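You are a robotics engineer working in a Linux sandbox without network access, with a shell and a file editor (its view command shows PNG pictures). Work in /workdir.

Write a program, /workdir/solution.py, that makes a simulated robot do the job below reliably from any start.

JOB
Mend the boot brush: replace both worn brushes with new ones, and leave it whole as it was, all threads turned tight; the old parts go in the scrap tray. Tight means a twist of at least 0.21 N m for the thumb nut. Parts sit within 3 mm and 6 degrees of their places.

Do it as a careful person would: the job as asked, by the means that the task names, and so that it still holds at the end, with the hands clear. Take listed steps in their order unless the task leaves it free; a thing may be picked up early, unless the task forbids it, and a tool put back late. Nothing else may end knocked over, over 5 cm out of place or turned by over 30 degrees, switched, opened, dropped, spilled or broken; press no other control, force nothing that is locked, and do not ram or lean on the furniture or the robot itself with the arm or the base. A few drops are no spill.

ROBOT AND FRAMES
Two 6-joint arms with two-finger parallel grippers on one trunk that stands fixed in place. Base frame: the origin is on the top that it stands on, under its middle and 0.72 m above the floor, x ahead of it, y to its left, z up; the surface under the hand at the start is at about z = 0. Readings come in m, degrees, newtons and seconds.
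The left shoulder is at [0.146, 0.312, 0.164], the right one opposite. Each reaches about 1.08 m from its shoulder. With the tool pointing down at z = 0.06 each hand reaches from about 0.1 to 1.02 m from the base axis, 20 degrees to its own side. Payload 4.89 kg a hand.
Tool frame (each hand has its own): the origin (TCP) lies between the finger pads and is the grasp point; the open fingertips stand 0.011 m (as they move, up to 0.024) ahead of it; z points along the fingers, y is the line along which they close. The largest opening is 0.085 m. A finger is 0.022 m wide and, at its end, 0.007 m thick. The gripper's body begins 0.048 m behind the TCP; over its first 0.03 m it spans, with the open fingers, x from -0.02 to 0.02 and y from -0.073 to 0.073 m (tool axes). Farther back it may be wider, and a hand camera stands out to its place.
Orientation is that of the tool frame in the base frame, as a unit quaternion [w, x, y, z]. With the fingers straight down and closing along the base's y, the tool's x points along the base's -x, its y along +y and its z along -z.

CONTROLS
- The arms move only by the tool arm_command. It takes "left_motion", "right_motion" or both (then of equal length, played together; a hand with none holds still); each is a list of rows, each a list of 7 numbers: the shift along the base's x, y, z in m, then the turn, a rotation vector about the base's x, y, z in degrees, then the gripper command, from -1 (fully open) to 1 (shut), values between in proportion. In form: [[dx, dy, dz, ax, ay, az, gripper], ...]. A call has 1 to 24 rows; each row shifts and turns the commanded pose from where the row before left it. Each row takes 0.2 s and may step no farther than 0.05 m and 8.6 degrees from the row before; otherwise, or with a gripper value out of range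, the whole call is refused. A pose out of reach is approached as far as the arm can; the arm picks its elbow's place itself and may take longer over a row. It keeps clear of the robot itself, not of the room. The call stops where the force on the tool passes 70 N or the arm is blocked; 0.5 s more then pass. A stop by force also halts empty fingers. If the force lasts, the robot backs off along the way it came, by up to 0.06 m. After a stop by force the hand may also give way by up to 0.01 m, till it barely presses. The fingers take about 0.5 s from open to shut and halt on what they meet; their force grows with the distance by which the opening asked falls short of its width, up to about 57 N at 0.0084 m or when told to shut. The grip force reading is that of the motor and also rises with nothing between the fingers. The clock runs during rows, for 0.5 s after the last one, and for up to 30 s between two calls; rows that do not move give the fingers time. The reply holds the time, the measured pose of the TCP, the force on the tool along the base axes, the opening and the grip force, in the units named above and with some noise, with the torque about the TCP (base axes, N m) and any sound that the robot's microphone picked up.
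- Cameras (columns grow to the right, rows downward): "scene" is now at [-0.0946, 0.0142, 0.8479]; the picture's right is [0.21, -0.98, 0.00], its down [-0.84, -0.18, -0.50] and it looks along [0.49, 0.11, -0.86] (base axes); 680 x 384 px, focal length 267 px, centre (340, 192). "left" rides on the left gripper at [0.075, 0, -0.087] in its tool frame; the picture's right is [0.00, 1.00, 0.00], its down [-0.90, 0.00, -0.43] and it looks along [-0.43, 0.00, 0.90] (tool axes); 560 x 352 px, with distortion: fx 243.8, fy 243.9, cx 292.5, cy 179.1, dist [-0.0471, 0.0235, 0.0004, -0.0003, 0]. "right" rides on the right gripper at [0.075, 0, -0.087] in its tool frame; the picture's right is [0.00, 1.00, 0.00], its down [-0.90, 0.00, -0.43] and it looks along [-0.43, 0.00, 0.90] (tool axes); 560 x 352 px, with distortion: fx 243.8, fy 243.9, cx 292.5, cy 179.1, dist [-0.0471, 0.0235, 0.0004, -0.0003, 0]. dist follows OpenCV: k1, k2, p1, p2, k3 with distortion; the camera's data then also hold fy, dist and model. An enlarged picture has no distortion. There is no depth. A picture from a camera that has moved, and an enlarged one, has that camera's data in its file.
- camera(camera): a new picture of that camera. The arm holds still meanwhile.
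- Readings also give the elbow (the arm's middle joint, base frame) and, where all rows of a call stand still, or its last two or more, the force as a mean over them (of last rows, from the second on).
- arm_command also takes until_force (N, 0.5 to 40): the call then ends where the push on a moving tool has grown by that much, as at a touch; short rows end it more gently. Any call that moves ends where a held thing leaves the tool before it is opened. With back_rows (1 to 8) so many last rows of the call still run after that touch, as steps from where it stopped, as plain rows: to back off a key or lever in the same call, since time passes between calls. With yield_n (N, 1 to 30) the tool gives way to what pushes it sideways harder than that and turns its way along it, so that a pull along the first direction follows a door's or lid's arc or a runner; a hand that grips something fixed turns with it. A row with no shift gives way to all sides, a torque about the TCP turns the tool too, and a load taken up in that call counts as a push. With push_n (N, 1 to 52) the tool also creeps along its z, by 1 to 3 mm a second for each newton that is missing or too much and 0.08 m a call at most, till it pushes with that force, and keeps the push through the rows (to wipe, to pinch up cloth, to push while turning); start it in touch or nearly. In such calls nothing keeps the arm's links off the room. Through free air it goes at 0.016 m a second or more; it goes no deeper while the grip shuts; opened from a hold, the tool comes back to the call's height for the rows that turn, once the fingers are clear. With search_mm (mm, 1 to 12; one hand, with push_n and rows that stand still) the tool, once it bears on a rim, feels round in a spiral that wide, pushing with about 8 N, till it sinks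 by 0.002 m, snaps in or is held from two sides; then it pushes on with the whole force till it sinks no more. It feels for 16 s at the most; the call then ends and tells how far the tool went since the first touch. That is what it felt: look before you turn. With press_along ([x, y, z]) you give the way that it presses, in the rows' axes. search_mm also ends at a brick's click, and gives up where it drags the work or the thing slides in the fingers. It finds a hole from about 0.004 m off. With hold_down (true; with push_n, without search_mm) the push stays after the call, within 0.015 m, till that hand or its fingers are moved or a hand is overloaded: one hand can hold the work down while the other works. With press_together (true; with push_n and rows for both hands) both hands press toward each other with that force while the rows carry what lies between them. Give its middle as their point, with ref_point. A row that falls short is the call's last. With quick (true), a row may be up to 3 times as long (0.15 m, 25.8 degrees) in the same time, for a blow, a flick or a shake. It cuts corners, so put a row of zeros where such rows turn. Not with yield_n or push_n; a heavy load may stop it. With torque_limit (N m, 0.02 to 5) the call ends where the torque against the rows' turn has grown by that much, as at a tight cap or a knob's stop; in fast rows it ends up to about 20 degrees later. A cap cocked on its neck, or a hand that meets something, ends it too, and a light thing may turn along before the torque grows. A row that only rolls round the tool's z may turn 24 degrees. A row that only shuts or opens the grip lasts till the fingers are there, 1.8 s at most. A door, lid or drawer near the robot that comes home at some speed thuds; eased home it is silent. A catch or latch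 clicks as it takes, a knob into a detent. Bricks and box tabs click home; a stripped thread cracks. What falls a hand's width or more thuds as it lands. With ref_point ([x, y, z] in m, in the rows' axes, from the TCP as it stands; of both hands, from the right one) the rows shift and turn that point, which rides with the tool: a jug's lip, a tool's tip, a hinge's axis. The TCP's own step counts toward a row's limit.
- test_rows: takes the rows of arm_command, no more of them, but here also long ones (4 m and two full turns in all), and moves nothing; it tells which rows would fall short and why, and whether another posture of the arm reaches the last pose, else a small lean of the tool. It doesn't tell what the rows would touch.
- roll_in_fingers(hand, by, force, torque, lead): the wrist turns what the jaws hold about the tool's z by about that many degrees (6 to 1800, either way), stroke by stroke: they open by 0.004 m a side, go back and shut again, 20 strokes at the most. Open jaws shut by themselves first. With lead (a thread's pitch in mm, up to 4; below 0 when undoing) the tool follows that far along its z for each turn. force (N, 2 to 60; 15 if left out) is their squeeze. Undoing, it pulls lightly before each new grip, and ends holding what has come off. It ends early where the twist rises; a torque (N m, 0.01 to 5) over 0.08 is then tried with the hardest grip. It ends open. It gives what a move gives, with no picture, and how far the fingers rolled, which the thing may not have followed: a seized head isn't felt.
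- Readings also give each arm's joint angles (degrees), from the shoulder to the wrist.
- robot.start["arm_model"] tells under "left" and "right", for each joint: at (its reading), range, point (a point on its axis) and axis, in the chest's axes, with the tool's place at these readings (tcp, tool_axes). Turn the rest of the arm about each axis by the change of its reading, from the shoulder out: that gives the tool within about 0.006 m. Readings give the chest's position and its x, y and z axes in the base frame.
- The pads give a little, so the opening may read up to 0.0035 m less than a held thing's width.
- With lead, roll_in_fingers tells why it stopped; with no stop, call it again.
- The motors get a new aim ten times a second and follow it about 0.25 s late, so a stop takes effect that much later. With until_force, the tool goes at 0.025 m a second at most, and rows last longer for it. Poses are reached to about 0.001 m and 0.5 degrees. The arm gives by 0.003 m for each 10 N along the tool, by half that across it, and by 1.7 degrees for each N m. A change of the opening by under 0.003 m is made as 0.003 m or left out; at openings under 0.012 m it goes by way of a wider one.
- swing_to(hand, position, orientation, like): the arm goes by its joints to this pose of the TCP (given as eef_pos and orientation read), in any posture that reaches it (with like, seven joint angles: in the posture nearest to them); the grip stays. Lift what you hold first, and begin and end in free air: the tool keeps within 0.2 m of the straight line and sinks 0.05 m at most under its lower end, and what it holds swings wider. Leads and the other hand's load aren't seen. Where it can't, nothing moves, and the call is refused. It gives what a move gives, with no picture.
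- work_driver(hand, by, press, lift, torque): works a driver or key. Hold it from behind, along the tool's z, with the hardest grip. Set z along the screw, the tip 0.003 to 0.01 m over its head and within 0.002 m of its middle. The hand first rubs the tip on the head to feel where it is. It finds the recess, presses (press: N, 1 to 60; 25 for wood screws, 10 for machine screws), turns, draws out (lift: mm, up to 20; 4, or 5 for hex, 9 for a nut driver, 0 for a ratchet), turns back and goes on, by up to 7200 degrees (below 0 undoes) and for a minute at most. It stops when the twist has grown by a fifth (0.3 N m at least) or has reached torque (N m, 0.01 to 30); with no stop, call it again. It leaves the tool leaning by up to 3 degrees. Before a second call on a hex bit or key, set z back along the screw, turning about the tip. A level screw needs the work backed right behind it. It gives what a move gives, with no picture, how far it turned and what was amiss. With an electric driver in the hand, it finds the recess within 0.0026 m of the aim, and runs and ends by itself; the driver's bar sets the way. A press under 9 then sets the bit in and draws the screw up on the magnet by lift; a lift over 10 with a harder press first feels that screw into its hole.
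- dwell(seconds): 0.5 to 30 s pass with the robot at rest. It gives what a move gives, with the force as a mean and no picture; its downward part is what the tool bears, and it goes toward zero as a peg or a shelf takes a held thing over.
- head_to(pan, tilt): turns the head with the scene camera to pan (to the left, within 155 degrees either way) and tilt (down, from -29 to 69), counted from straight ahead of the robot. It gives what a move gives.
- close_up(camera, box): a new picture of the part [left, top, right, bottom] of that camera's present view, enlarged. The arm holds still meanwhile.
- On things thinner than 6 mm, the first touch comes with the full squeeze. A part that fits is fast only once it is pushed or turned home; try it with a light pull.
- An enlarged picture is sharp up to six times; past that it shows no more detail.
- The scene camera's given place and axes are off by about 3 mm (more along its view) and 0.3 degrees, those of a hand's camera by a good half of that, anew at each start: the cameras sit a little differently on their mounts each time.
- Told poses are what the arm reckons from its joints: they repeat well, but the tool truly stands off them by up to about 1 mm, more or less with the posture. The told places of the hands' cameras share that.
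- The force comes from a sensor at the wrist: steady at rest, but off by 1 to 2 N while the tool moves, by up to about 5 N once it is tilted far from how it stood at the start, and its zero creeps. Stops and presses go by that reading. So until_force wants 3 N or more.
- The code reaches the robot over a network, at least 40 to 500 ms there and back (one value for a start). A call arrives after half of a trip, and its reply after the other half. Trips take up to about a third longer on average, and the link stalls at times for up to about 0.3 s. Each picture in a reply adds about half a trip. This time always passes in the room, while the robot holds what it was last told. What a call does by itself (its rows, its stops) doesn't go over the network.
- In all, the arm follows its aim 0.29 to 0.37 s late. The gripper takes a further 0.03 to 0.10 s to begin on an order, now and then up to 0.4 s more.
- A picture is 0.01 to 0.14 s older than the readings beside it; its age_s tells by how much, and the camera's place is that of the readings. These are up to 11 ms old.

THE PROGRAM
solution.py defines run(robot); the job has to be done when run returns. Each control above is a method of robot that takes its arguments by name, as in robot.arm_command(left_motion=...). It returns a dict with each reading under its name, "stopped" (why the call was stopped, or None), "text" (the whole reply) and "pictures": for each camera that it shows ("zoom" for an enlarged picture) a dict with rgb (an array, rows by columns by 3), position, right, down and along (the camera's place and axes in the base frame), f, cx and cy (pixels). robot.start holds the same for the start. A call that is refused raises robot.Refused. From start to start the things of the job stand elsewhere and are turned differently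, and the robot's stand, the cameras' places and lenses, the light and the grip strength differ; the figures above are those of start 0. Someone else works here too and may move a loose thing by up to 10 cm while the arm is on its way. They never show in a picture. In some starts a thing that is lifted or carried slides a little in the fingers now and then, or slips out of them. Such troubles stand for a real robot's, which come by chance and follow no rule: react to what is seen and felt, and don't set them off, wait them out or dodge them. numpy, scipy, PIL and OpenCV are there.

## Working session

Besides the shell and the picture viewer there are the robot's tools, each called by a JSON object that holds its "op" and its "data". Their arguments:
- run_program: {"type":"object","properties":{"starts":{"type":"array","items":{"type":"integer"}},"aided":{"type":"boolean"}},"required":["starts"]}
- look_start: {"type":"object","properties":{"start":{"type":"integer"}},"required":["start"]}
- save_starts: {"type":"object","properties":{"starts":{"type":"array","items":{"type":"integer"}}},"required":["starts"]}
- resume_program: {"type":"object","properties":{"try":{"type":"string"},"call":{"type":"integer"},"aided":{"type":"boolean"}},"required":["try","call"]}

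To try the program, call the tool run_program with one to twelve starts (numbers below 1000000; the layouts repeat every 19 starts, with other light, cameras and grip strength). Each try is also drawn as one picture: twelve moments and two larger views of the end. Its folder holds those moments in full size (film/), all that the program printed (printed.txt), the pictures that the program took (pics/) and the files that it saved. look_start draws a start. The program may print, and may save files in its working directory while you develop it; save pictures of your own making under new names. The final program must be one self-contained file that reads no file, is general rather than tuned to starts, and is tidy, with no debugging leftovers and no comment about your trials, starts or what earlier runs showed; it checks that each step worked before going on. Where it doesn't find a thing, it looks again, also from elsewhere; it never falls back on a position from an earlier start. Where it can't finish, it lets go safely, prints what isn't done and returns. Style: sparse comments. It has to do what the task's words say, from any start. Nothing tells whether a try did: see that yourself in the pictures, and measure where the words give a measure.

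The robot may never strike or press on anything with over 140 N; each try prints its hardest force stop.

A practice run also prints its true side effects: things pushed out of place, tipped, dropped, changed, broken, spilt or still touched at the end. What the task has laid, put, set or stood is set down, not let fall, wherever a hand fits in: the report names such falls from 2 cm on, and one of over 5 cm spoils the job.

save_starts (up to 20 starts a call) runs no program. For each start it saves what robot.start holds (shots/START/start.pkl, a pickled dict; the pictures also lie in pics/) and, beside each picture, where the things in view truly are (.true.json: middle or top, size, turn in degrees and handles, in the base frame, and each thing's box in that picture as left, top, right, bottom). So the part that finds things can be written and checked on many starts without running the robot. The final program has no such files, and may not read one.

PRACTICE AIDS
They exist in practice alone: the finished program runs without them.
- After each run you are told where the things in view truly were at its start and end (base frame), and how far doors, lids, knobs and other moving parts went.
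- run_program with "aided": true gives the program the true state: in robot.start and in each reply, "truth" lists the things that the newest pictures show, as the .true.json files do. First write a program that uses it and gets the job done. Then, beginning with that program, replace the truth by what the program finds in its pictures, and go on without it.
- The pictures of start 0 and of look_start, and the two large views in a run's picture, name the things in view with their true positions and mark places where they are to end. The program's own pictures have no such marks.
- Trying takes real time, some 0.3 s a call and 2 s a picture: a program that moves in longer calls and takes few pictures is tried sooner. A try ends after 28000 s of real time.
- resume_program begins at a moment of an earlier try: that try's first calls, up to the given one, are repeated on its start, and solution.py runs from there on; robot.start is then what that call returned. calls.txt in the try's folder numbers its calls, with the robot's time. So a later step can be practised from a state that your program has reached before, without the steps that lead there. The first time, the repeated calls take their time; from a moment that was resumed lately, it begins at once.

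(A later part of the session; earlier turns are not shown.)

View /tmp/m.png

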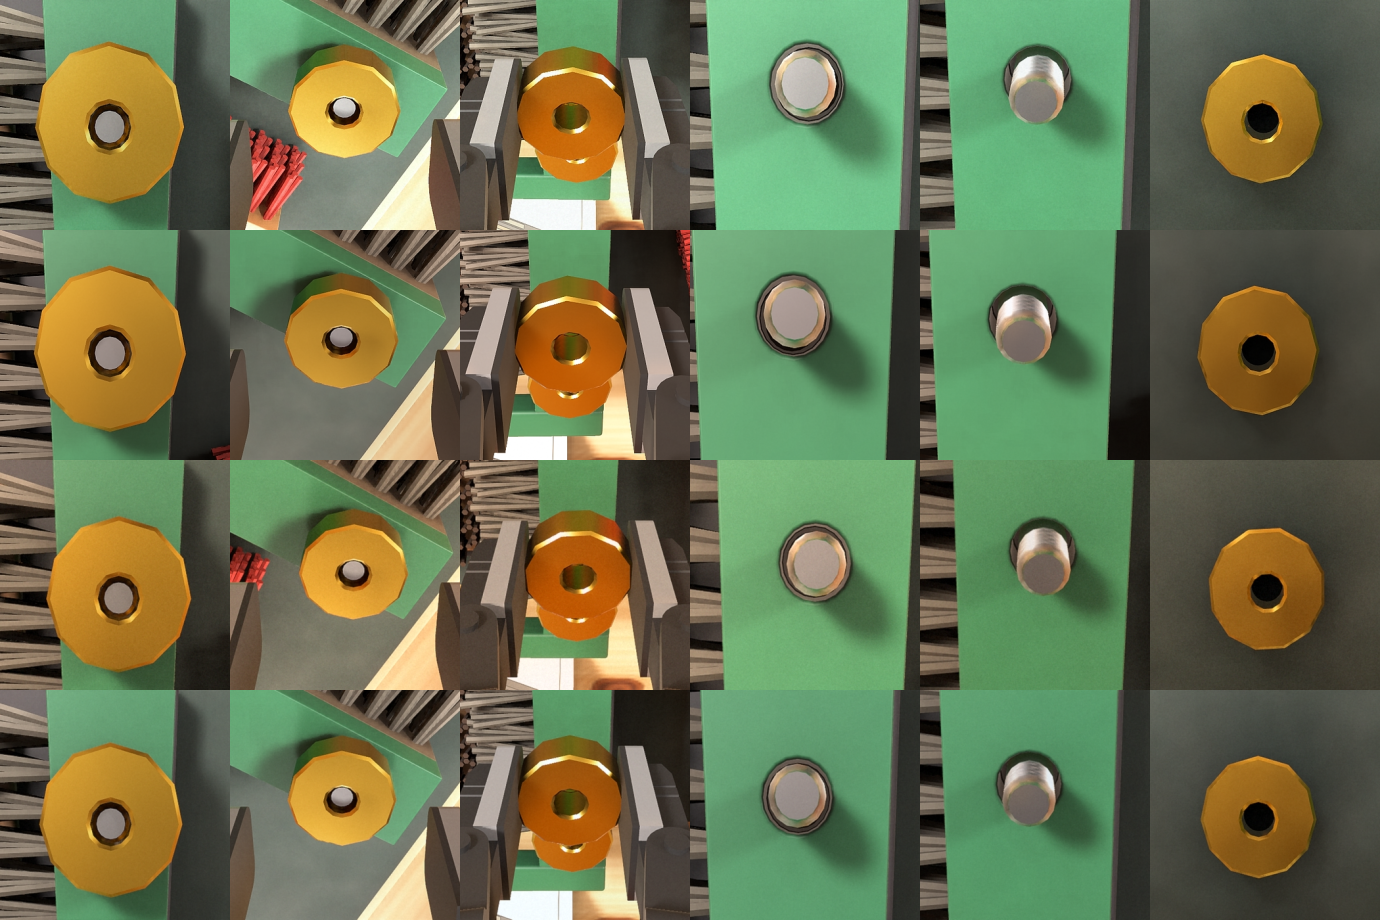

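View /tmp/m2.png

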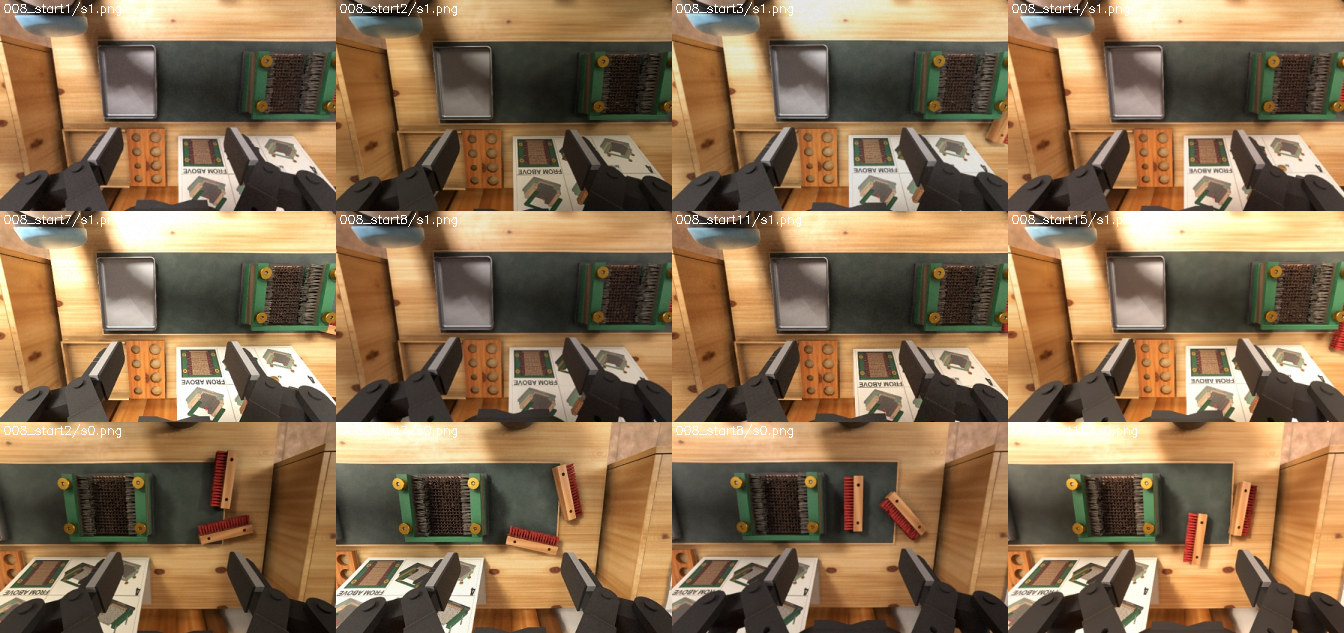

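```bash
cd /workdir && ls -la . dev runs && cat dev/base.py && cat dev/mont.py && cat solution.py | tail -60
```

```text
.:
total 36
drwxr-xr-x  7 agent agent 4096 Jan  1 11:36 .
drwxr-xr-x 22 root  root  4096 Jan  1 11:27 ..
drwxr-xr-x  2 agent agent 4096 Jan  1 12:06 dev
drwxr-xr-x  2 agent agent 4096 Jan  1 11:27 pics
drwxr-xr-x 26 agent agent 4096 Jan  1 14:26 runs
drwxr-xr-x 21 agent agent 4096 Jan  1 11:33 shots
-rw-r--r--  1 agent agent 5592 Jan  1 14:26 solution.py
drwxr-xr-x  3 agent agent 4096 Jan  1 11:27 start0

dev:
total 16
drwxr-xr-x 2 agent agent 4096 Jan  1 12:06 .
drwxr-xr-x 7 agent agent 4096 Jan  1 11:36 ..
-rw-r--r-- 1 agent agent 4039 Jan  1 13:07 base.py
-rw-r--r-- 1 agent agent  639 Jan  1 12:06 mont.py

runs:
total 104
drwxr-xr-x 26 agent agent 4096 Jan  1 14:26 .
drwxr-xr-x  7 agent agent 4096 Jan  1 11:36 ..
drwxr-xr-x  3 agent agent 4096 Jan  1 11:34 002_start1
drwxr-xr-x  4 agent agent 4096 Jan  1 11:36 003_start0
drwxr-xr-x  4 agent agent 4096 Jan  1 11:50 004_start0
drwxr-xr-x  4 agent agent 4096 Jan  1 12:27 005_start0
drwxr-xr-x  4 agent agent 4096 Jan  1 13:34 006_start0
drwxr-xr-x  4 agent agent 4096 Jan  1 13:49 007_start0
drwxr-xr-x  4 agent agent 4096 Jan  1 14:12 008_start1
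drwxr-xr-x  4 agent agent 4096 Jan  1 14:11 008_start10
drwxr-xr-x  4 agent agent 4096 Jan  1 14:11 008_start11
drwxr-xr-x  4 agent agent 4096 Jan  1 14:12 008_start12
drwxr-xr-x  4 agent agent 4096 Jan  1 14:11 008_start15
drwxr-xr-x  4 agent agent 4096 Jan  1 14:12 008_start16
drwxr-xr-x  4 agent agent 4096 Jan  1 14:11 008_start2
drwxr-xr-x  4 agent agent 4096 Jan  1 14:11 008_start3
drwxr-xr-x  4 agent agent 4096 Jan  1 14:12 008_start4
drwxr-xr-x  4 agent agent 4096 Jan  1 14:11 008_start6
drwxr-xr-x  4 agent agent 4096 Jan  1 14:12 008_start7
drwxr-xr-x  4 agent agent 4096 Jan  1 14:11 008_start8
drwxr-xr-x  4 agent agent 4096 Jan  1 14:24 009_start13
drwxr-xr-x  4 agent agent 4096 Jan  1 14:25 009_start14
drwxr-xr-x  4 agent agent 4096 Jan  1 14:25 009_start5
drwxr-xr-x  4 agent agent 4096 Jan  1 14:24 009_start9
drwxr-xr-x  4 agent agent 4096 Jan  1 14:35 010_start17
drwxr-xr-x  4 agent agent 4096 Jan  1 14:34 010_start18
import numpy as np, cv2, pickle, time
from scipy.spatial.transform import Rotation as Rot
np.set_printoptions(precision=4,suppress=True)
def q2R(q): return Rot.from_quat([q[1],q[2],q[3],q[0]]).as_matrix()
DOWN=np.diag([-1.,1,-1])
def Rz(d): return Rot.from_euler('z',d,degrees=True).as_matrix()
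def Ry(d): return Rot.from_euler('y',d,degrees=True).as_matrix()
def Rx(d): return Rot.from_euler('x',d,degrees=True).as_matrix()
class Bot:
    def __init__(s,robot):
        s.r=robot; s.last=dict(robot.start); s.g={'left':-1,'right':-1}; s.n=0; s.t0=time.time()
        if s.last['left_opening']<0.08: s.g['left']=1 if s.last['left_grip_force']>10 else 1-2*s.last['left_opening']/0.085
    def up(s,o):
        s.last.update(o); return o
    def pose(s,h='left'): return np.array(s.last[h+'_eef_pos']),q2R(s.last[h+'_orientation'])
    def yaw(s,h='left'):
        R=s.pose(h)[1]@DOWN.T
        return np.degrees(np.arctan2(R[1,0],R[0,0]))
    def rows(s,rows,h='left',**kw):
        return s.up(s.r.arm_command(**{h+'_motion':[[float(v) for v in r] for r in rows]},**kw))
    def move(s,p,R=None,g=None,step=0.045,h='left',**kw):
        p0,R0=s.pose(h)
        if R is None: R=R0
        if g is not None: s.g[h]=g
        d=np.array(p)-p0; rv=Rot.from_matrix(R@R0.T).as_rotvec(degrees=True)
        n=int(max(1,np.ceil(np.linalg.norm(d)/step),np.ceil(np.linalg.norm(rv)/8)))
        rows=[list(d/n)+list(rv/n)+[s.g[h]]]*n
        for i in range(0,n,24):
            o=s.rows(rows[i:i+24],h,**kw)
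            if o['stopped']: break
        return o
    def fine(s,p,R):
        s.move(p,R)
        for k in range(2):
            if np.linalg.norm(s.pose()[0]-p)<0.0004: break
            s.move(p,R)
    def shot(s,name,box=None,cam='left'):
        o=s.r.camera(camera=cam) if box is None else s.r.close_up(camera=cam,box=box)
        s.up(o)
        p=o['pictures'][cam if box is None else 'zoom']
        cv2.imwrite(name+'.png',p['rgb'][:,:,::-1]); pickle.dump((p,o.get('truth'),{k:v for k,v in o.items() if k.startswith('left')}),open(name+'.pkl','wb'))
        return p
    def rep(s,tag,h='left'):
        L=s.last; p,R=s.pose(h)
        print(f"[{L['time_s']:.1f}|{time.time()-s.t0:.0f}] {tag}: p={p} rv={np.round(Rot.from_matrix(R@DOWN.T).as_rotvec(degrees=True),2)} j={L[h+'_joint angles'][-1]} F={L[h+'_force']} M={L[h+'_moment']} open={L[h+'_opening']} gf={L[h+'_grip_force']}")
        extra=[l[:150] for l in L['text'].split('\n') if not l.startswith(('left_','right_','chest','head','time_s','left joints','right joints'))]
        if extra: print('     ',extra)
    def grip(s,w,n=1,h='left'):
        s.g[h]=float(np.clip(1-2*w/0.085,-1,1))
        return s.rows([[0]*6+[s.g[h]]]*n,h)
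    def spin(s,deg,h='left',**kw):
        n=int(np.ceil(abs(deg)/23.5))
        z=s.pose(h)[1][:,2]
        return s.rows([[0,0,0]+list(-z*deg/n)+[s.g[h]]]*n,h,**kw)
    def truth(s,name):
        t=s.last['truth']; t=t['things'] if isinstance(t,dict) else t
        return [(x['centre'],x['yaw'],x['tilt']) for x in t if x['name']==name]
    def sync(s):
        s.cp,s.cR=s.pose()
    def go(s,p=None,R=None,g=None,step=0.045,hold=0,**kw):
        p=s.cp if p is None else np.array(p,float); R=s.cR if R is None else R
        if g is not None: s.g['left']=g
        d=p-s.cp; rv=Rot.from_matrix(R@s.cR.T).as_rotvec(degrees=True)
        n=int(max(1,np.ceil(np.linalg.norm(d)/step),np.ceil(np.linalg.norm(rv)/8)))
        rows=[list(d/n)+list(rv/n)+[s.g['left']]]*n+[[0]*6+[s.g['left']]]*hold
        for i in range(0,len(rows),24):
            o=s.rows(rows[i:i+24],**kw)
            if o['stopped']: break
        if o['stopped']:
            t=np.dot(s.pose()[0]-s.cp,d)/max(d@d,1e-12); s.cp=s.cp+t*d; s.cR=Rot.from_rotvec(rv*t,degrees=True).as_matrix()@s.cR
        else: s.cp,s.cR=p,R
        return o
    def err(s,tag):
        p,R=s.pose(); print(tag,'err mm',np.round((p-s.cp)*1000,1),'deg',np.round(Rot.from_matrix(R@s.cR.T).as_rotvec(degrees=True),2))
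    def twist(s,deg,**kw):
        s.spin(deg,**kw); s.cR=Rz(deg)@s.cR
import sys,cv2,numpy as np
out=sys.argv[1]; cols=int(sys.argv[2]); ims=[cv2.imread(f) for f in sys.argv[3:]]
import os
sc=float(os.environ.get('SC',1))
ims=[cv2.resize(i,None,fx=sc,fy=sc,interpolation=cv2.INTER_AREA if sc<1 else cv2.INTER_CUBIC) for i in ims]
H=max(i.shape[0] for i in ims);W=max(i.shape[1] for i in ims)
rows=(len(ims)+cols-1)//cols
M=np.zeros((rows*H,cols*W,3),np.uint8)
for k,i in enumerate(ims):
    cv2.putText(i,'/'.join(sys.argv[3+k].split('/')[-3:]).replace('runs/','').replace('pics/','')[-34:],(3,12),0,0.4,(255,255,255),1)
    M[k//cols*H:k//cols*H+i.shape[0],k%cols*W:k%cols*W+i.shape[1]]=i
cv2.imwrite(out,M)
        extra=[l[:150] for l in L['text'].split('\n') if not l.startswith(('left_','right_','chest','head','time_s','left joints','right joints'))]
        if extra: print('     ',extra)
    def grip(s,w,n=1,h='left'):
        s.g[h]=float(np.clip(1-2*w/0.085,-1,1))
        return s.rows([[0]*6+[s.g[h]]]*n,h)
    def spin(s,deg,h='left',**kw):
        n=int(np.ceil(abs(deg)/23.5))
        z=s.pose(h)[1][:,2]
        return s.rows([[0,0,0]+list(-z*deg/n)+[s.g[h]]]*n,h,**kw)
    def truth(s,name):
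        t=s.last['truth']; t=t['things'] if isinstance(t,dict) else t
        return [(x['centre'],x['yaw'],x['tilt']) for x in t if x['name']==name]
    def sync(s):
        s.cp,s.cR=s.pose()
    def go(s,p=None,R=None,g=None,step=0.045,hold=0,**kw):
        p=s.cp if p is None else np.array(p,float); R=s.cR if R is None else R
        if g is not None: s.g['left']=g
        d=p-s.cp; rv=Rot.from_matrix(R@s.cR.T).as_rotvec(degrees=True)
        n=int(max(1,np.ceil(np.linalg.norm(d)/step),np.ceil(np.linalg.norm(rv)/8)))
        rows=[list(d/n)+list(rv/n)+[s.g['left']]]*n+[[0]*6+[s.g['left']]]*hold
        for i in range(0,len(rows),24):
            o=s.rows(rows[i:i+24],**kw)
            if o['stopped']: break
        if o['stopped']:
            t=np.dot(s.pose()[0]-s.cp,d)/max(d@d,1e-12); s.cp=s.cp+t*d; s.cR=Rot.from_rotvec(rv*t,degrees=True).as_matrix()@s.cR
        else: s.cp,s.cR=p,R
        return o
    def err(s,tag):
        p,R=s.pose(); print(tag,'err mm',np.round((p-s.cp)*1000,1),'deg',np.round(Rot.from_matrix(R@s.cR.T).as_rotvec(degrees=True),2))
    def twist(s,deg,**kw):
        s.spin(deg,**kw); s.cR=Rz(deg)@s.cR
def run(robot):
    b=Bot(robot); b.sync()
    # right camera looks along +y at the left gripper
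    along=np.array([0,1.,0]); right=np.array([1.,0,0]); down=np.cross(along,right)
    Ct=np.array([[0,1,0],[-0.9016,0,-0.4325],[-0.4325,0,0.9016]]).T
    Rr=np.c_[right,down,along]@Ct.T
    print(Rr)
    b.move([0.3,-0.3,0.40],DOWN,h='right')
    b.go([0.35,0.15,0.30],Rz(90)@DOWN)
    x,y,z,w=Rot.from_matrix(Rr).as_quat()
    try:
        b.up(robot.swing_to(hand='right',position=list(np.array([0.35,-0.25,0.32])-Rr@np.array([0.075,0,-0.087])),orientation=[w,x,y,z]))
        for wd in [0.085,0.066,0.04]:
            b.grip(wd); b.shot(f'side{wd}',[212,95,372,215],cam='right')
        b.twist(-90); b.shot('front',[172,60,412,215],cam='right')
    except Exception as e: print(e)
    b.grip(0.042)
    x,y=0.312,0.306
    b.go([x,y,0.16],Rz(15)@DOWN); b.go([x,y,0.128]); b.grip(0,3); j=lambda:b.last['left_joint angles'][-1]
    j0=j(); print('original',j0)
    def slow(step,n,**kw):
        z=b.pose()[1][:,2]; b.rows([[0,0,0]+list(-z*step)+[1]]*n,**kw)
    slow(5,8)
    for step,lim in [(2,0.1),(2,0.2),(2,0.3),(2,0.4),(4,0.3),(23,0.1),(23,0.3),(2,0.5),(2,0.65),(3,0.8),(3,1.0),(4,1.3)]:
        if step>20: slow(20,5)
        slow(-step,24,torque_limit=lim); a=j()-j0; st=b.last['stopped']; tx=[l for l in b.last['text'].split('\n') if 'crack' in l or 'sound' in l]
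        b.up(robot.dwell(seconds=1)); print(step,lim,'past original',round(-a,1),'mean M',b.last['left_moment'][2],bool(st),tx)
        if tx: break
        slow((j0+28-j())/8,8)
```

View /workdir/start0/pics/000_scene.png

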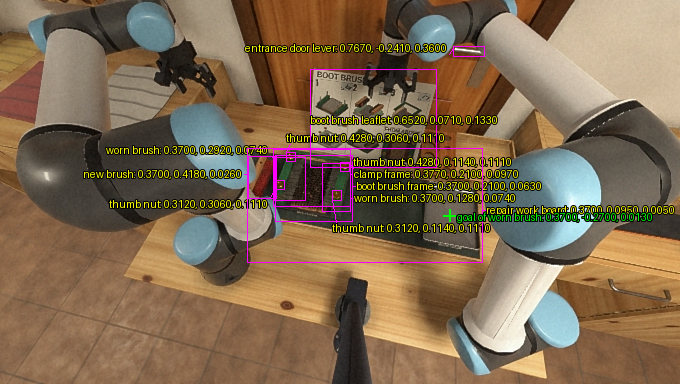

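```bash
cd /workdir && ls runs/008_start1 runs/009_start5 runs/006_start0 runs/007_start0 runs/005_start0 | head -150; SC=1 python3 dev/mont.py pics/m1.png 3 runs/008_start1/{s0,s1,f0}.png runs/008_start7/{s0,s1,f0}.png runs/008_start12/{s0,b0,b1}.png
```

```text
runs/005_start0:
cal-120.pkl
cal-120.png
cal-60.pkl
cal-60.png
cal0.pkl
cal0.png
cal120.pkl
cal120.png
cal60.pkl
cal60.png
calls.txt
film
film.png
off0.pkl
off0.png
off1.pkl
off1.png
off2.pkl
off2.png
off3.pkl
off3.png
pics
printed.txt
solution.py
top.pkl
top.png
top2.pkl
top2.png

runs/006_start0:
bareA.pkl
bareA.png
bareB.pkl
bareB.png
bareBz.pkl
bareBz.png
bareC.pkl
bareC.png
calls.txt
clampA.pkl
clampA.png
clampB.pkl
clampB.png
clampBz.pkl
clampBz.png
clampC.pkl
clampC.png
clampD.pkl
clampD.png
clampE.pkl
clampE.png
clampEs.pkl
clampEs.png
clampF.pkl
clampF.png
clampG.pkl
clampG.png
clampH.pkl
clampH.png
clampI.pkl
clampI.png
clampJ.pkl
clampJ.png
clampK.pkl
clampK.png
film
film.png
new0A.pkl
new0A.png
new0B.pkl
new0B.png
new0C.pkl
new0C.png
new0Cz.pkl
new0Cz.png
new0D.pkl
new0D.png
new0E.pkl
new0E.png
new1A.pkl
new1A.png
new1B.pkl
new1B.png
new1C.pkl
new1C.png
new1Cz.pkl
new1Cz.png
new1D.pkl
new1D.png
new1E.pkl
new1E.png
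newA.pkl
newA.png
pics
printed.txt
solution.py
worn0A.pkl
worn0A.png
worn0B.pkl
worn0B.png
worn0C.pkl
worn0C.png
worn0D.pkl
worn0D.png
worn0E.pkl
worn0E.png
worn1A.pkl
worn1A.png
worn1B.pkl
worn1B.png
worn1C.pkl
worn1C.png
worn1D.pkl
worn1D.png
worn1E.pkl
worn1E.png

runs/007_start0:
c0.pkl
c0.png
c1.pkl
c1.png
c2.pkl
c2.png
c3.pkl
c3.png
calls.txt
clampI.pkl
clampI.png
clampI2.pkl
clampI2.png
clampJ.pkl
clampJ.png
film
film.png
n0A.pkl
n0A.png
n0B.pkl
n0B.png
n0C.pkl
n0C.png
n0D.pkl
n0D.png
n1A.pkl
n1A.png
n1B.pkl
n1B.png
n1C.pkl
n1C.png
```

View /workdir/pics/m1.png

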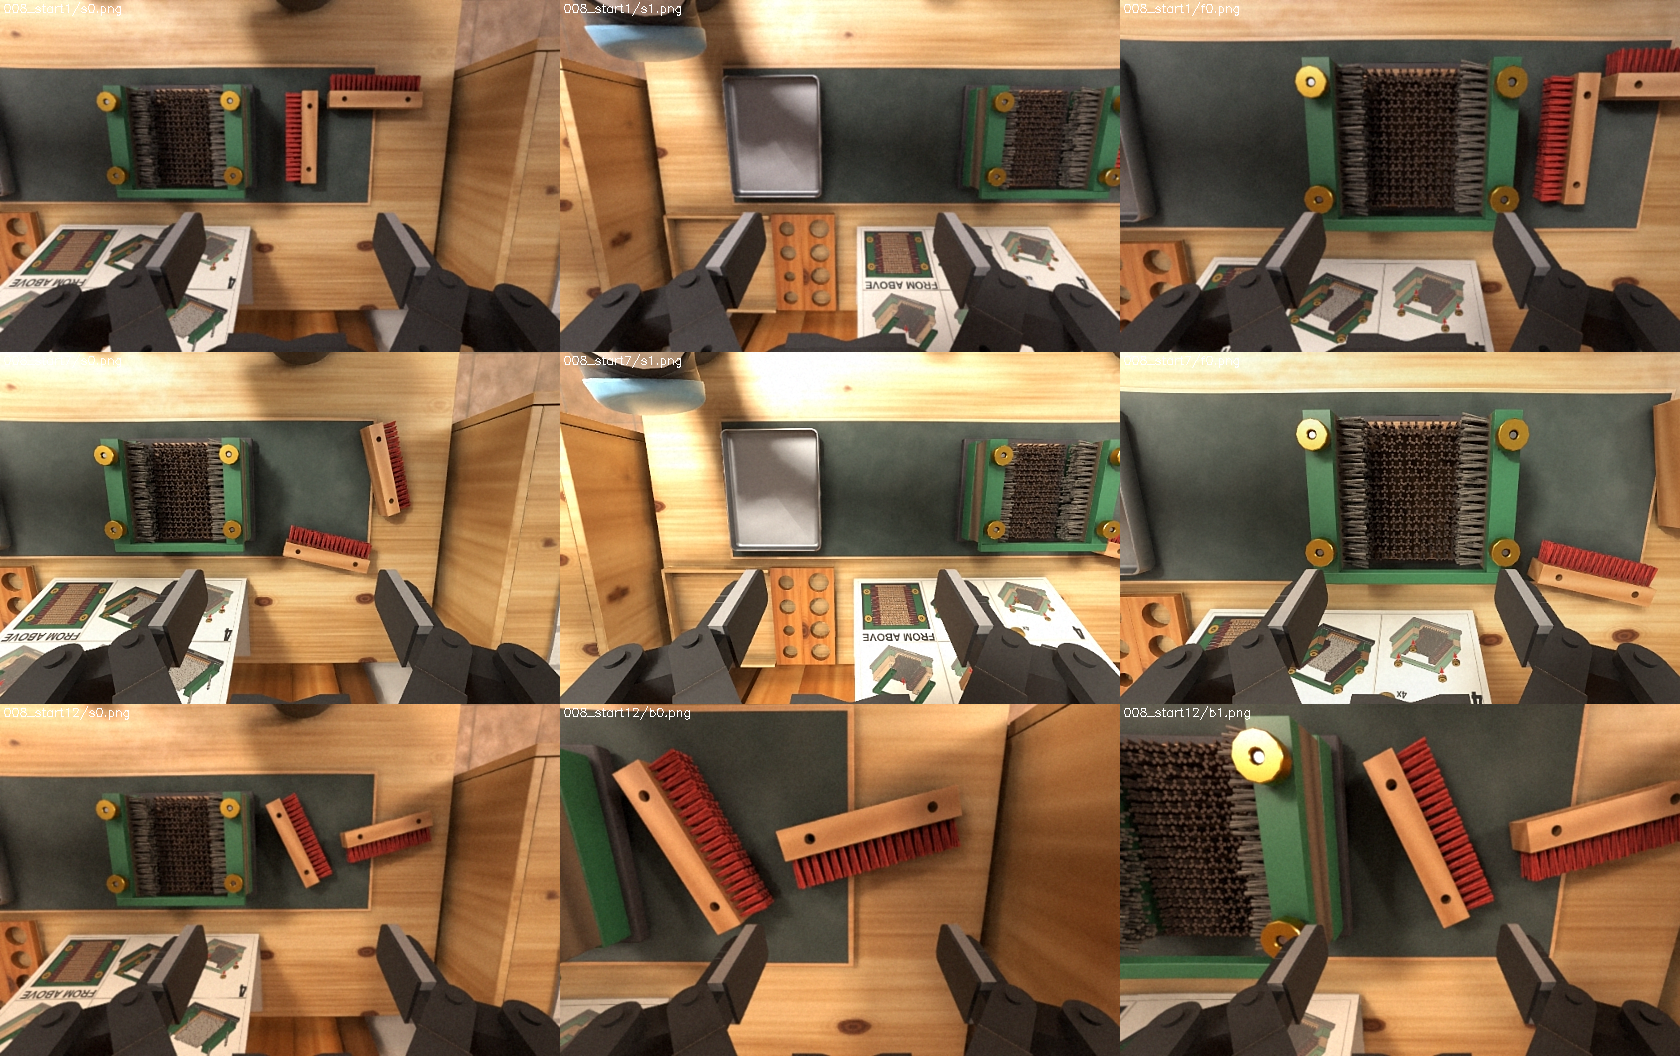

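```bash
cd /workdir && SC=0.6 python3 dev/mont.py pics/m2.png 5 runs/009_start5/{n0,cal0,cal120,cal-120,held0,held1,stud0,stud1,stud2,mat0}.png runs/009_start14/{n0,cal0,cal120,cal-120,held0,held1,stud0,stud1,stud2,mat0}.png; python3 -c "
import cv2
print(cv2.imread('/workdir/runs/009_start5/cal0.png').shape)"; sed -n '/^def run/,$p' runs/009_start5/solution.py
```

```text
(350, 560, 3)
def run(robot):
    b=Bot(robot); b.sync()
    b.move([0.25,-0.62,0.40],DOWN,h='right')
    def cam_at(c,tilt,yaw=0):
        R=Rz(yaw)@Ry(tilt)@DOWN
        b.go(np.array(c)-R@np.array([0.075,0,-0.087]),R)
    cam_at([0.36,0.40,0.50],15); b.shot('s0')
    cam_at([0.36,0.21,0.36],15); b.shot('f0')
    cam_at([0.36,-0.12,0.50],15); b.shot('s1')
    x,y=0.312,0.306
    b.go([x+0.07,y,0.15],DOWN,g=0); b.shot('n0',[242,20,342,120])
    b.go([x,y,0.16],DOWN); b.shot('cal0',[242,150,342,250])
    b.twist(120); b.shot('cal120',[242,150,342,250]); b.twist(-240); b.shot('cal-120',[242,150,342,250])
    b.twist(-15)
    b.go([x,y,0.128]); b.grip(0,3)
    out=[]
    def curve(step,n,lim):
        L=[]
        for k in range(n):
            z=b.pose()[1][:,2]
            b.rows([[0,0,0]+list(-z*step)+[1]]+[[0]*6+[1]]*2); b.cR=Rz(step)@b.cR
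            L.append((b.last['left_joint angles'][-1],b.last['left_moment'][2]))
            if 'sound' in b.last['text'] or 'crack' in b.last['text']: print(b.last['text'][-200:])
            if abs(L[-1][1])>lim: break
        print(step,L,file=open('curve.txt','a'))
    curve(1.5,20,2); b.twist(30); curve(-2,14,0.1); curve(-1,50,0.9 if b.last['chest position'][0]<1 else 0); curve(1,12,2)
    b.twist(20)
    for k in range(9):
        b.grip(0.04); b.twist(-150-b.last['left_joint angles'][-1]); b.grip(0.027); b.twist(300)
        b.go(b.cp+[0,0,0.00104])
        if k>=6:
            z=b.pose()[0][2]; b.go(b.cp+[0,0,0.003],hold=2)
            if b.pose()[0][2]-z>0.002: break
            b.go(b.cp-[0,0,0.003])
    b.grip(0); b.go([x,y,0.16]); b.twist(-b.last['left_joint angles'][-1]); b.shot('held0',[232,170,352,290])
    b.go([x+0.075,y,0.16],DOWN); b.shot('stud0',[262,40,322,100]); b.shot('held1',[232,170,352,290])
    b.go([x+0.04,y,0.16],DOWN); b.shot('stud1',[262,105,322,165])
    b.go([x+0.075,y+0.04,0.16],DOWN); b.shot('stud2',[178,40,238,100])
    b.go([0.36,0.0,0.16]); b.go([0.36,0.0,0.045]); b.go([0.36,0,0.02],step=0.003,until_force=4); b.grip(0.045)
    b.go([0.42,0.0,0.08]); b.shot('mat0',[242,40,342,140])
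    b.go([0.17,0.15,0.2]); b.go([0.17,0.15,0.2],Ry(-40)@DOWN) if 0 else None
    b.go([0.36,-0.1,0.22],Rz(-90)@DOWN)
    b.move([0.36,-0.33,0.30],Rz(90)@Ry(-55)@DOWN,h='right') if 0 else None
```

View /workdir/pics/m2.png

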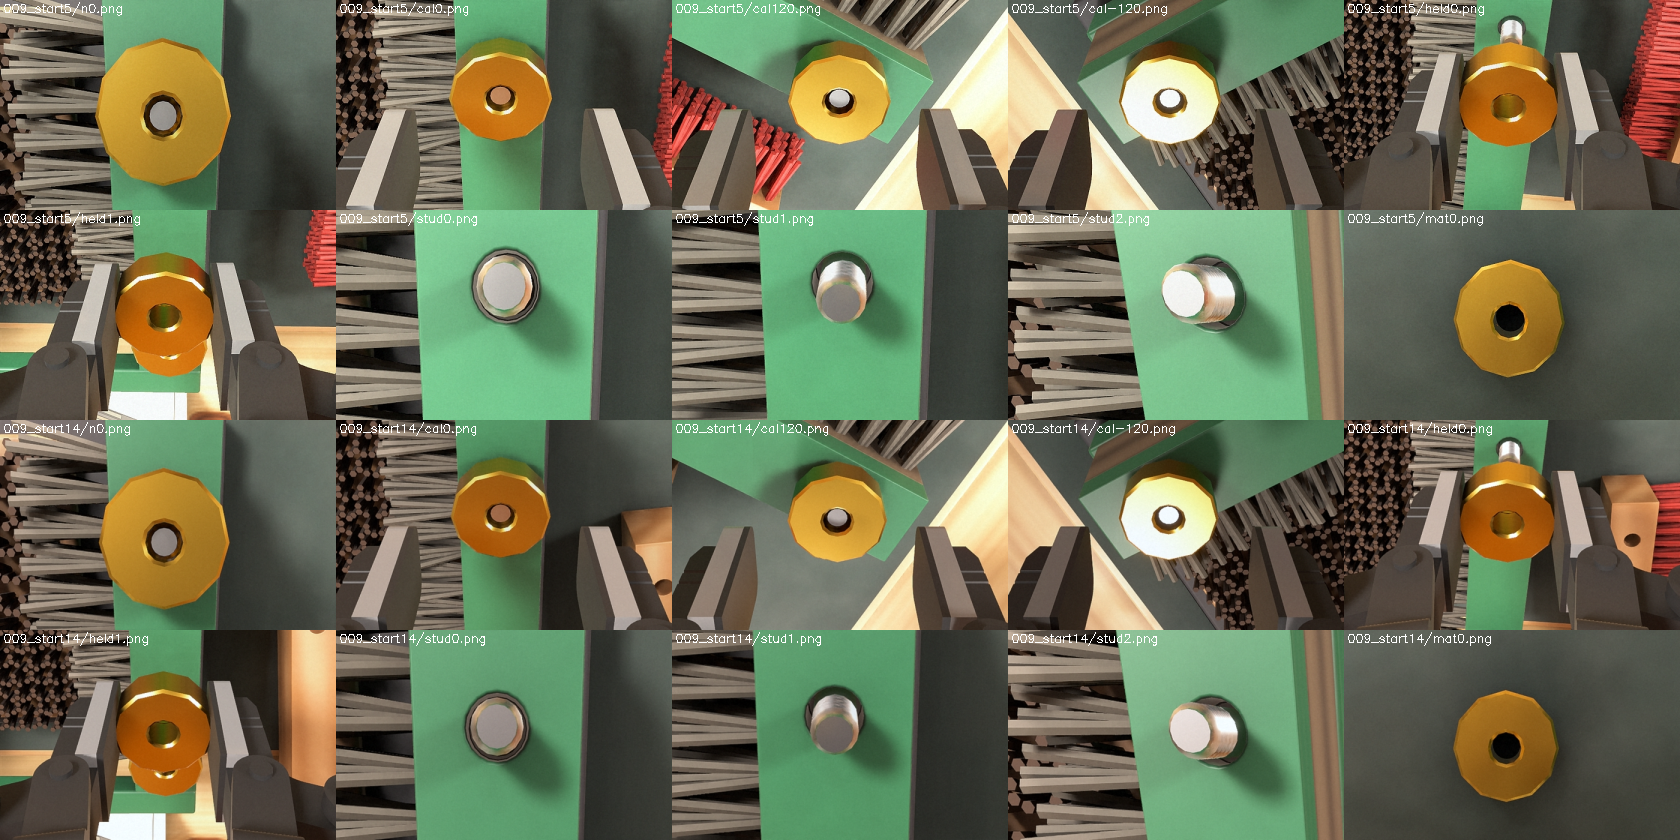

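```bash
cd /workdir && SC=0.6 python3 dev/mont.py pics/m3.png 5 runs/006_start0/{clampA,clampB,clampBz,clampC,clampD,clampE,clampF,clampG,clampH,clampI,clampJ,clampK,worn0A,worn0B,worn0C,worn0D,worn0E,worn1A,worn1C,worn1E,bareA,bareB,bareBz,bareC,newA}.png;  SC=0.6 python3 dev/mont.py pics/m4.png 5 runs/006_start0/new{0,1}{A,B,C,D,E}.png runs/007_start0/{c0,c1,c2,c3,clampI,clampI2,clampJ}.png runs/007_start0/n{0,1}{A,B,C,D}.png; sed -n '/^def run/,$p' runs/006_start0/solution.py
```

```text
def run(robot):
    b=Bot(robot); b.sync()
    for k,p in enumerate([[0.37,0.1,0.2],[0.37,0.1,0.16],[0.372,0.1,0.16],[0.372,0.101,0.16],[0.371,0.1,0.159],[0.42,0.3,0.2],[0.42,0.3,0.17],[0.37,0.1,0.16]]):
        b.go(p,DOWN); b.err(f'm{k}')
        if k in (1,4,7): b.go(hold=3); b.err('  hold')
    b.grip(0.085)
    b.go([0.42,0.21,0.20],DOWN); b.shot('clampA')
    b.go([0.37,0.114,0.17],DOWN); b.shot('clampB'); b.shot('clampBz',[232,110,352,190])
    b.grip(0.04); b.twist(-180); b.go([0.393,0.114,0.16]); b.err('above'); b.shot('clampC')
    b.go([0.393,0.114,0.1165]); b.err('down'); b.rep('down')
    b.grip(0.0); b.rep('shut'); b.shot('clampD')
    b.go([0.393,0.114,0.156],step=0.005,until_force=25); b.rep('lifted'); b.go(hold=3); b.rep('still'); b.shot('clampE'); print(b.truth('clamp frame'))
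    b.shot('clampEs',[240,135,370,230],cam='scene')
    R=Rz(90)@b.cR
    b.go([0.393,-0.03,0.16]); b.go([0.299,-0.035,0.16],Rz(-90)@b.cR if 0 else b.cR@np.eye(3))
    b.go([0.491,-0.035,0.16],R); b.rep('carried'); b.shot('clampF'); print(b.truth('clamp frame'))
    b.go([0.491,-0.035,0.045]); b.go([0.491,-0.035,0.02],step=0.003,until_force=4); b.rep('set'); park=b.cp.copy(); parkR=b.cR.copy()
    b.grip(0.04); b.go(park+[0,0,0.12]); b.shot('clampG'); print(b.truth('clamp frame'))
    b.go([0.40,-0.03,0.26],DOWN); b.shot('clampH')
    b.grip(0.075)
    for i,(y,ty) in enumerate([(0.128,-0.308),(0.292,-0.232)]):
        b.go([0.37,y,0.19],DOWN); b.shot(f'worn{i}A')
        b.go([0.37,y,0.087]); b.rep('down'); b.grip(0.0); b.rep('shut'); b.shot(f'worn{i}B')
        b.go([0.37,y,0.16],step=0.01,until_force=30); b.go(hold=3); b.rep('lifted'); b.shot(f'worn{i}C'); print(b.truth('worn brush'))
        b.go([0.37,ty,0.16]); b.shot(f'worn{i}D'); b.go([0.37,ty,0.055]); b.go([0.37,ty,0.03],step=0.003,until_force=4); b.rep('set')
        b.grip(0.066); b.go([0.37,ty,0.19]); b.grip(0.075); b.shot(f'worn{i}E'); print(b.truth('worn brush'))
    b.go([0.42,0.21,0.20],DOWN); b.shot('bareA')
    b.go([0.37,0.114,0.17],DOWN); b.shot('bareB'); b.shot('bareBz',[232,110,352,190])
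    b.go([0.37,0.306,0.17],DOWN); b.shot('bareC')
    b.go([0.40,0.48,0.25],DOWN); b.shot('newA')
    for i,(x,y,yaw,ty) in enumerate([(0.37,0.418,0,0.292),(0.324,0.549,-44,0.128)]):
        b.go([x,y,0.16],Rz(yaw)@DOWN); b.shot(f'new{i}A')
        b.go([x,y,0.039]); b.rep('down'); b.grip(0.0); b.rep('shut')
        b.go([x,y,0.16]); b.go(hold=2); b.rep('lifted'); b.shot(f'new{i}B'); print(b.truth('new brush'))
        b.go([0.37,ty,0.16],DOWN); b.go([0.37,ty,0.15]); b.err('over'); b.shot(f'new{i}C'); b.shot(f'new{i}Cz',[190,40,400,170]); print(b.truth('new brush'))
        b.go([0.37,ty,0.08],step=0.005,until_force=12); b.rep('in'); b.shot(f'new{i}D'); print(b.truth('new brush'))
        b.grip(0.07); b.go([0.37,ty,0.19]); b.grip(0.075);b.shot(f'new{i}E'); print(b.truth('new brush'))
    b.grip(0.04)
    b.go(park+[0,0,0.15],parkR); b.go(park+[0,0,0.0005]); b.grip(0.0); b.rep('shut'); b.go(park+[0,0,0.13])
    b.go([0.393,0.114,0.16],Rz(-180)@DOWN); b.go([0.393,0.114,0.148]); b.err('over'); b.shot('clampI'); print(b.truth('clamp frame'))
    b.go([0.393,0.114,0.11],step=0.003,until_force=12); b.rep('in'); b.grip(0.04); b.go([0.393,0.114,0.17]); b.shot('clampJ'); print(b.truth('clamp frame'))
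    b.twist(180); b.go([0.42,0.21,0.20],DOWN); b.shot('clampK')
```

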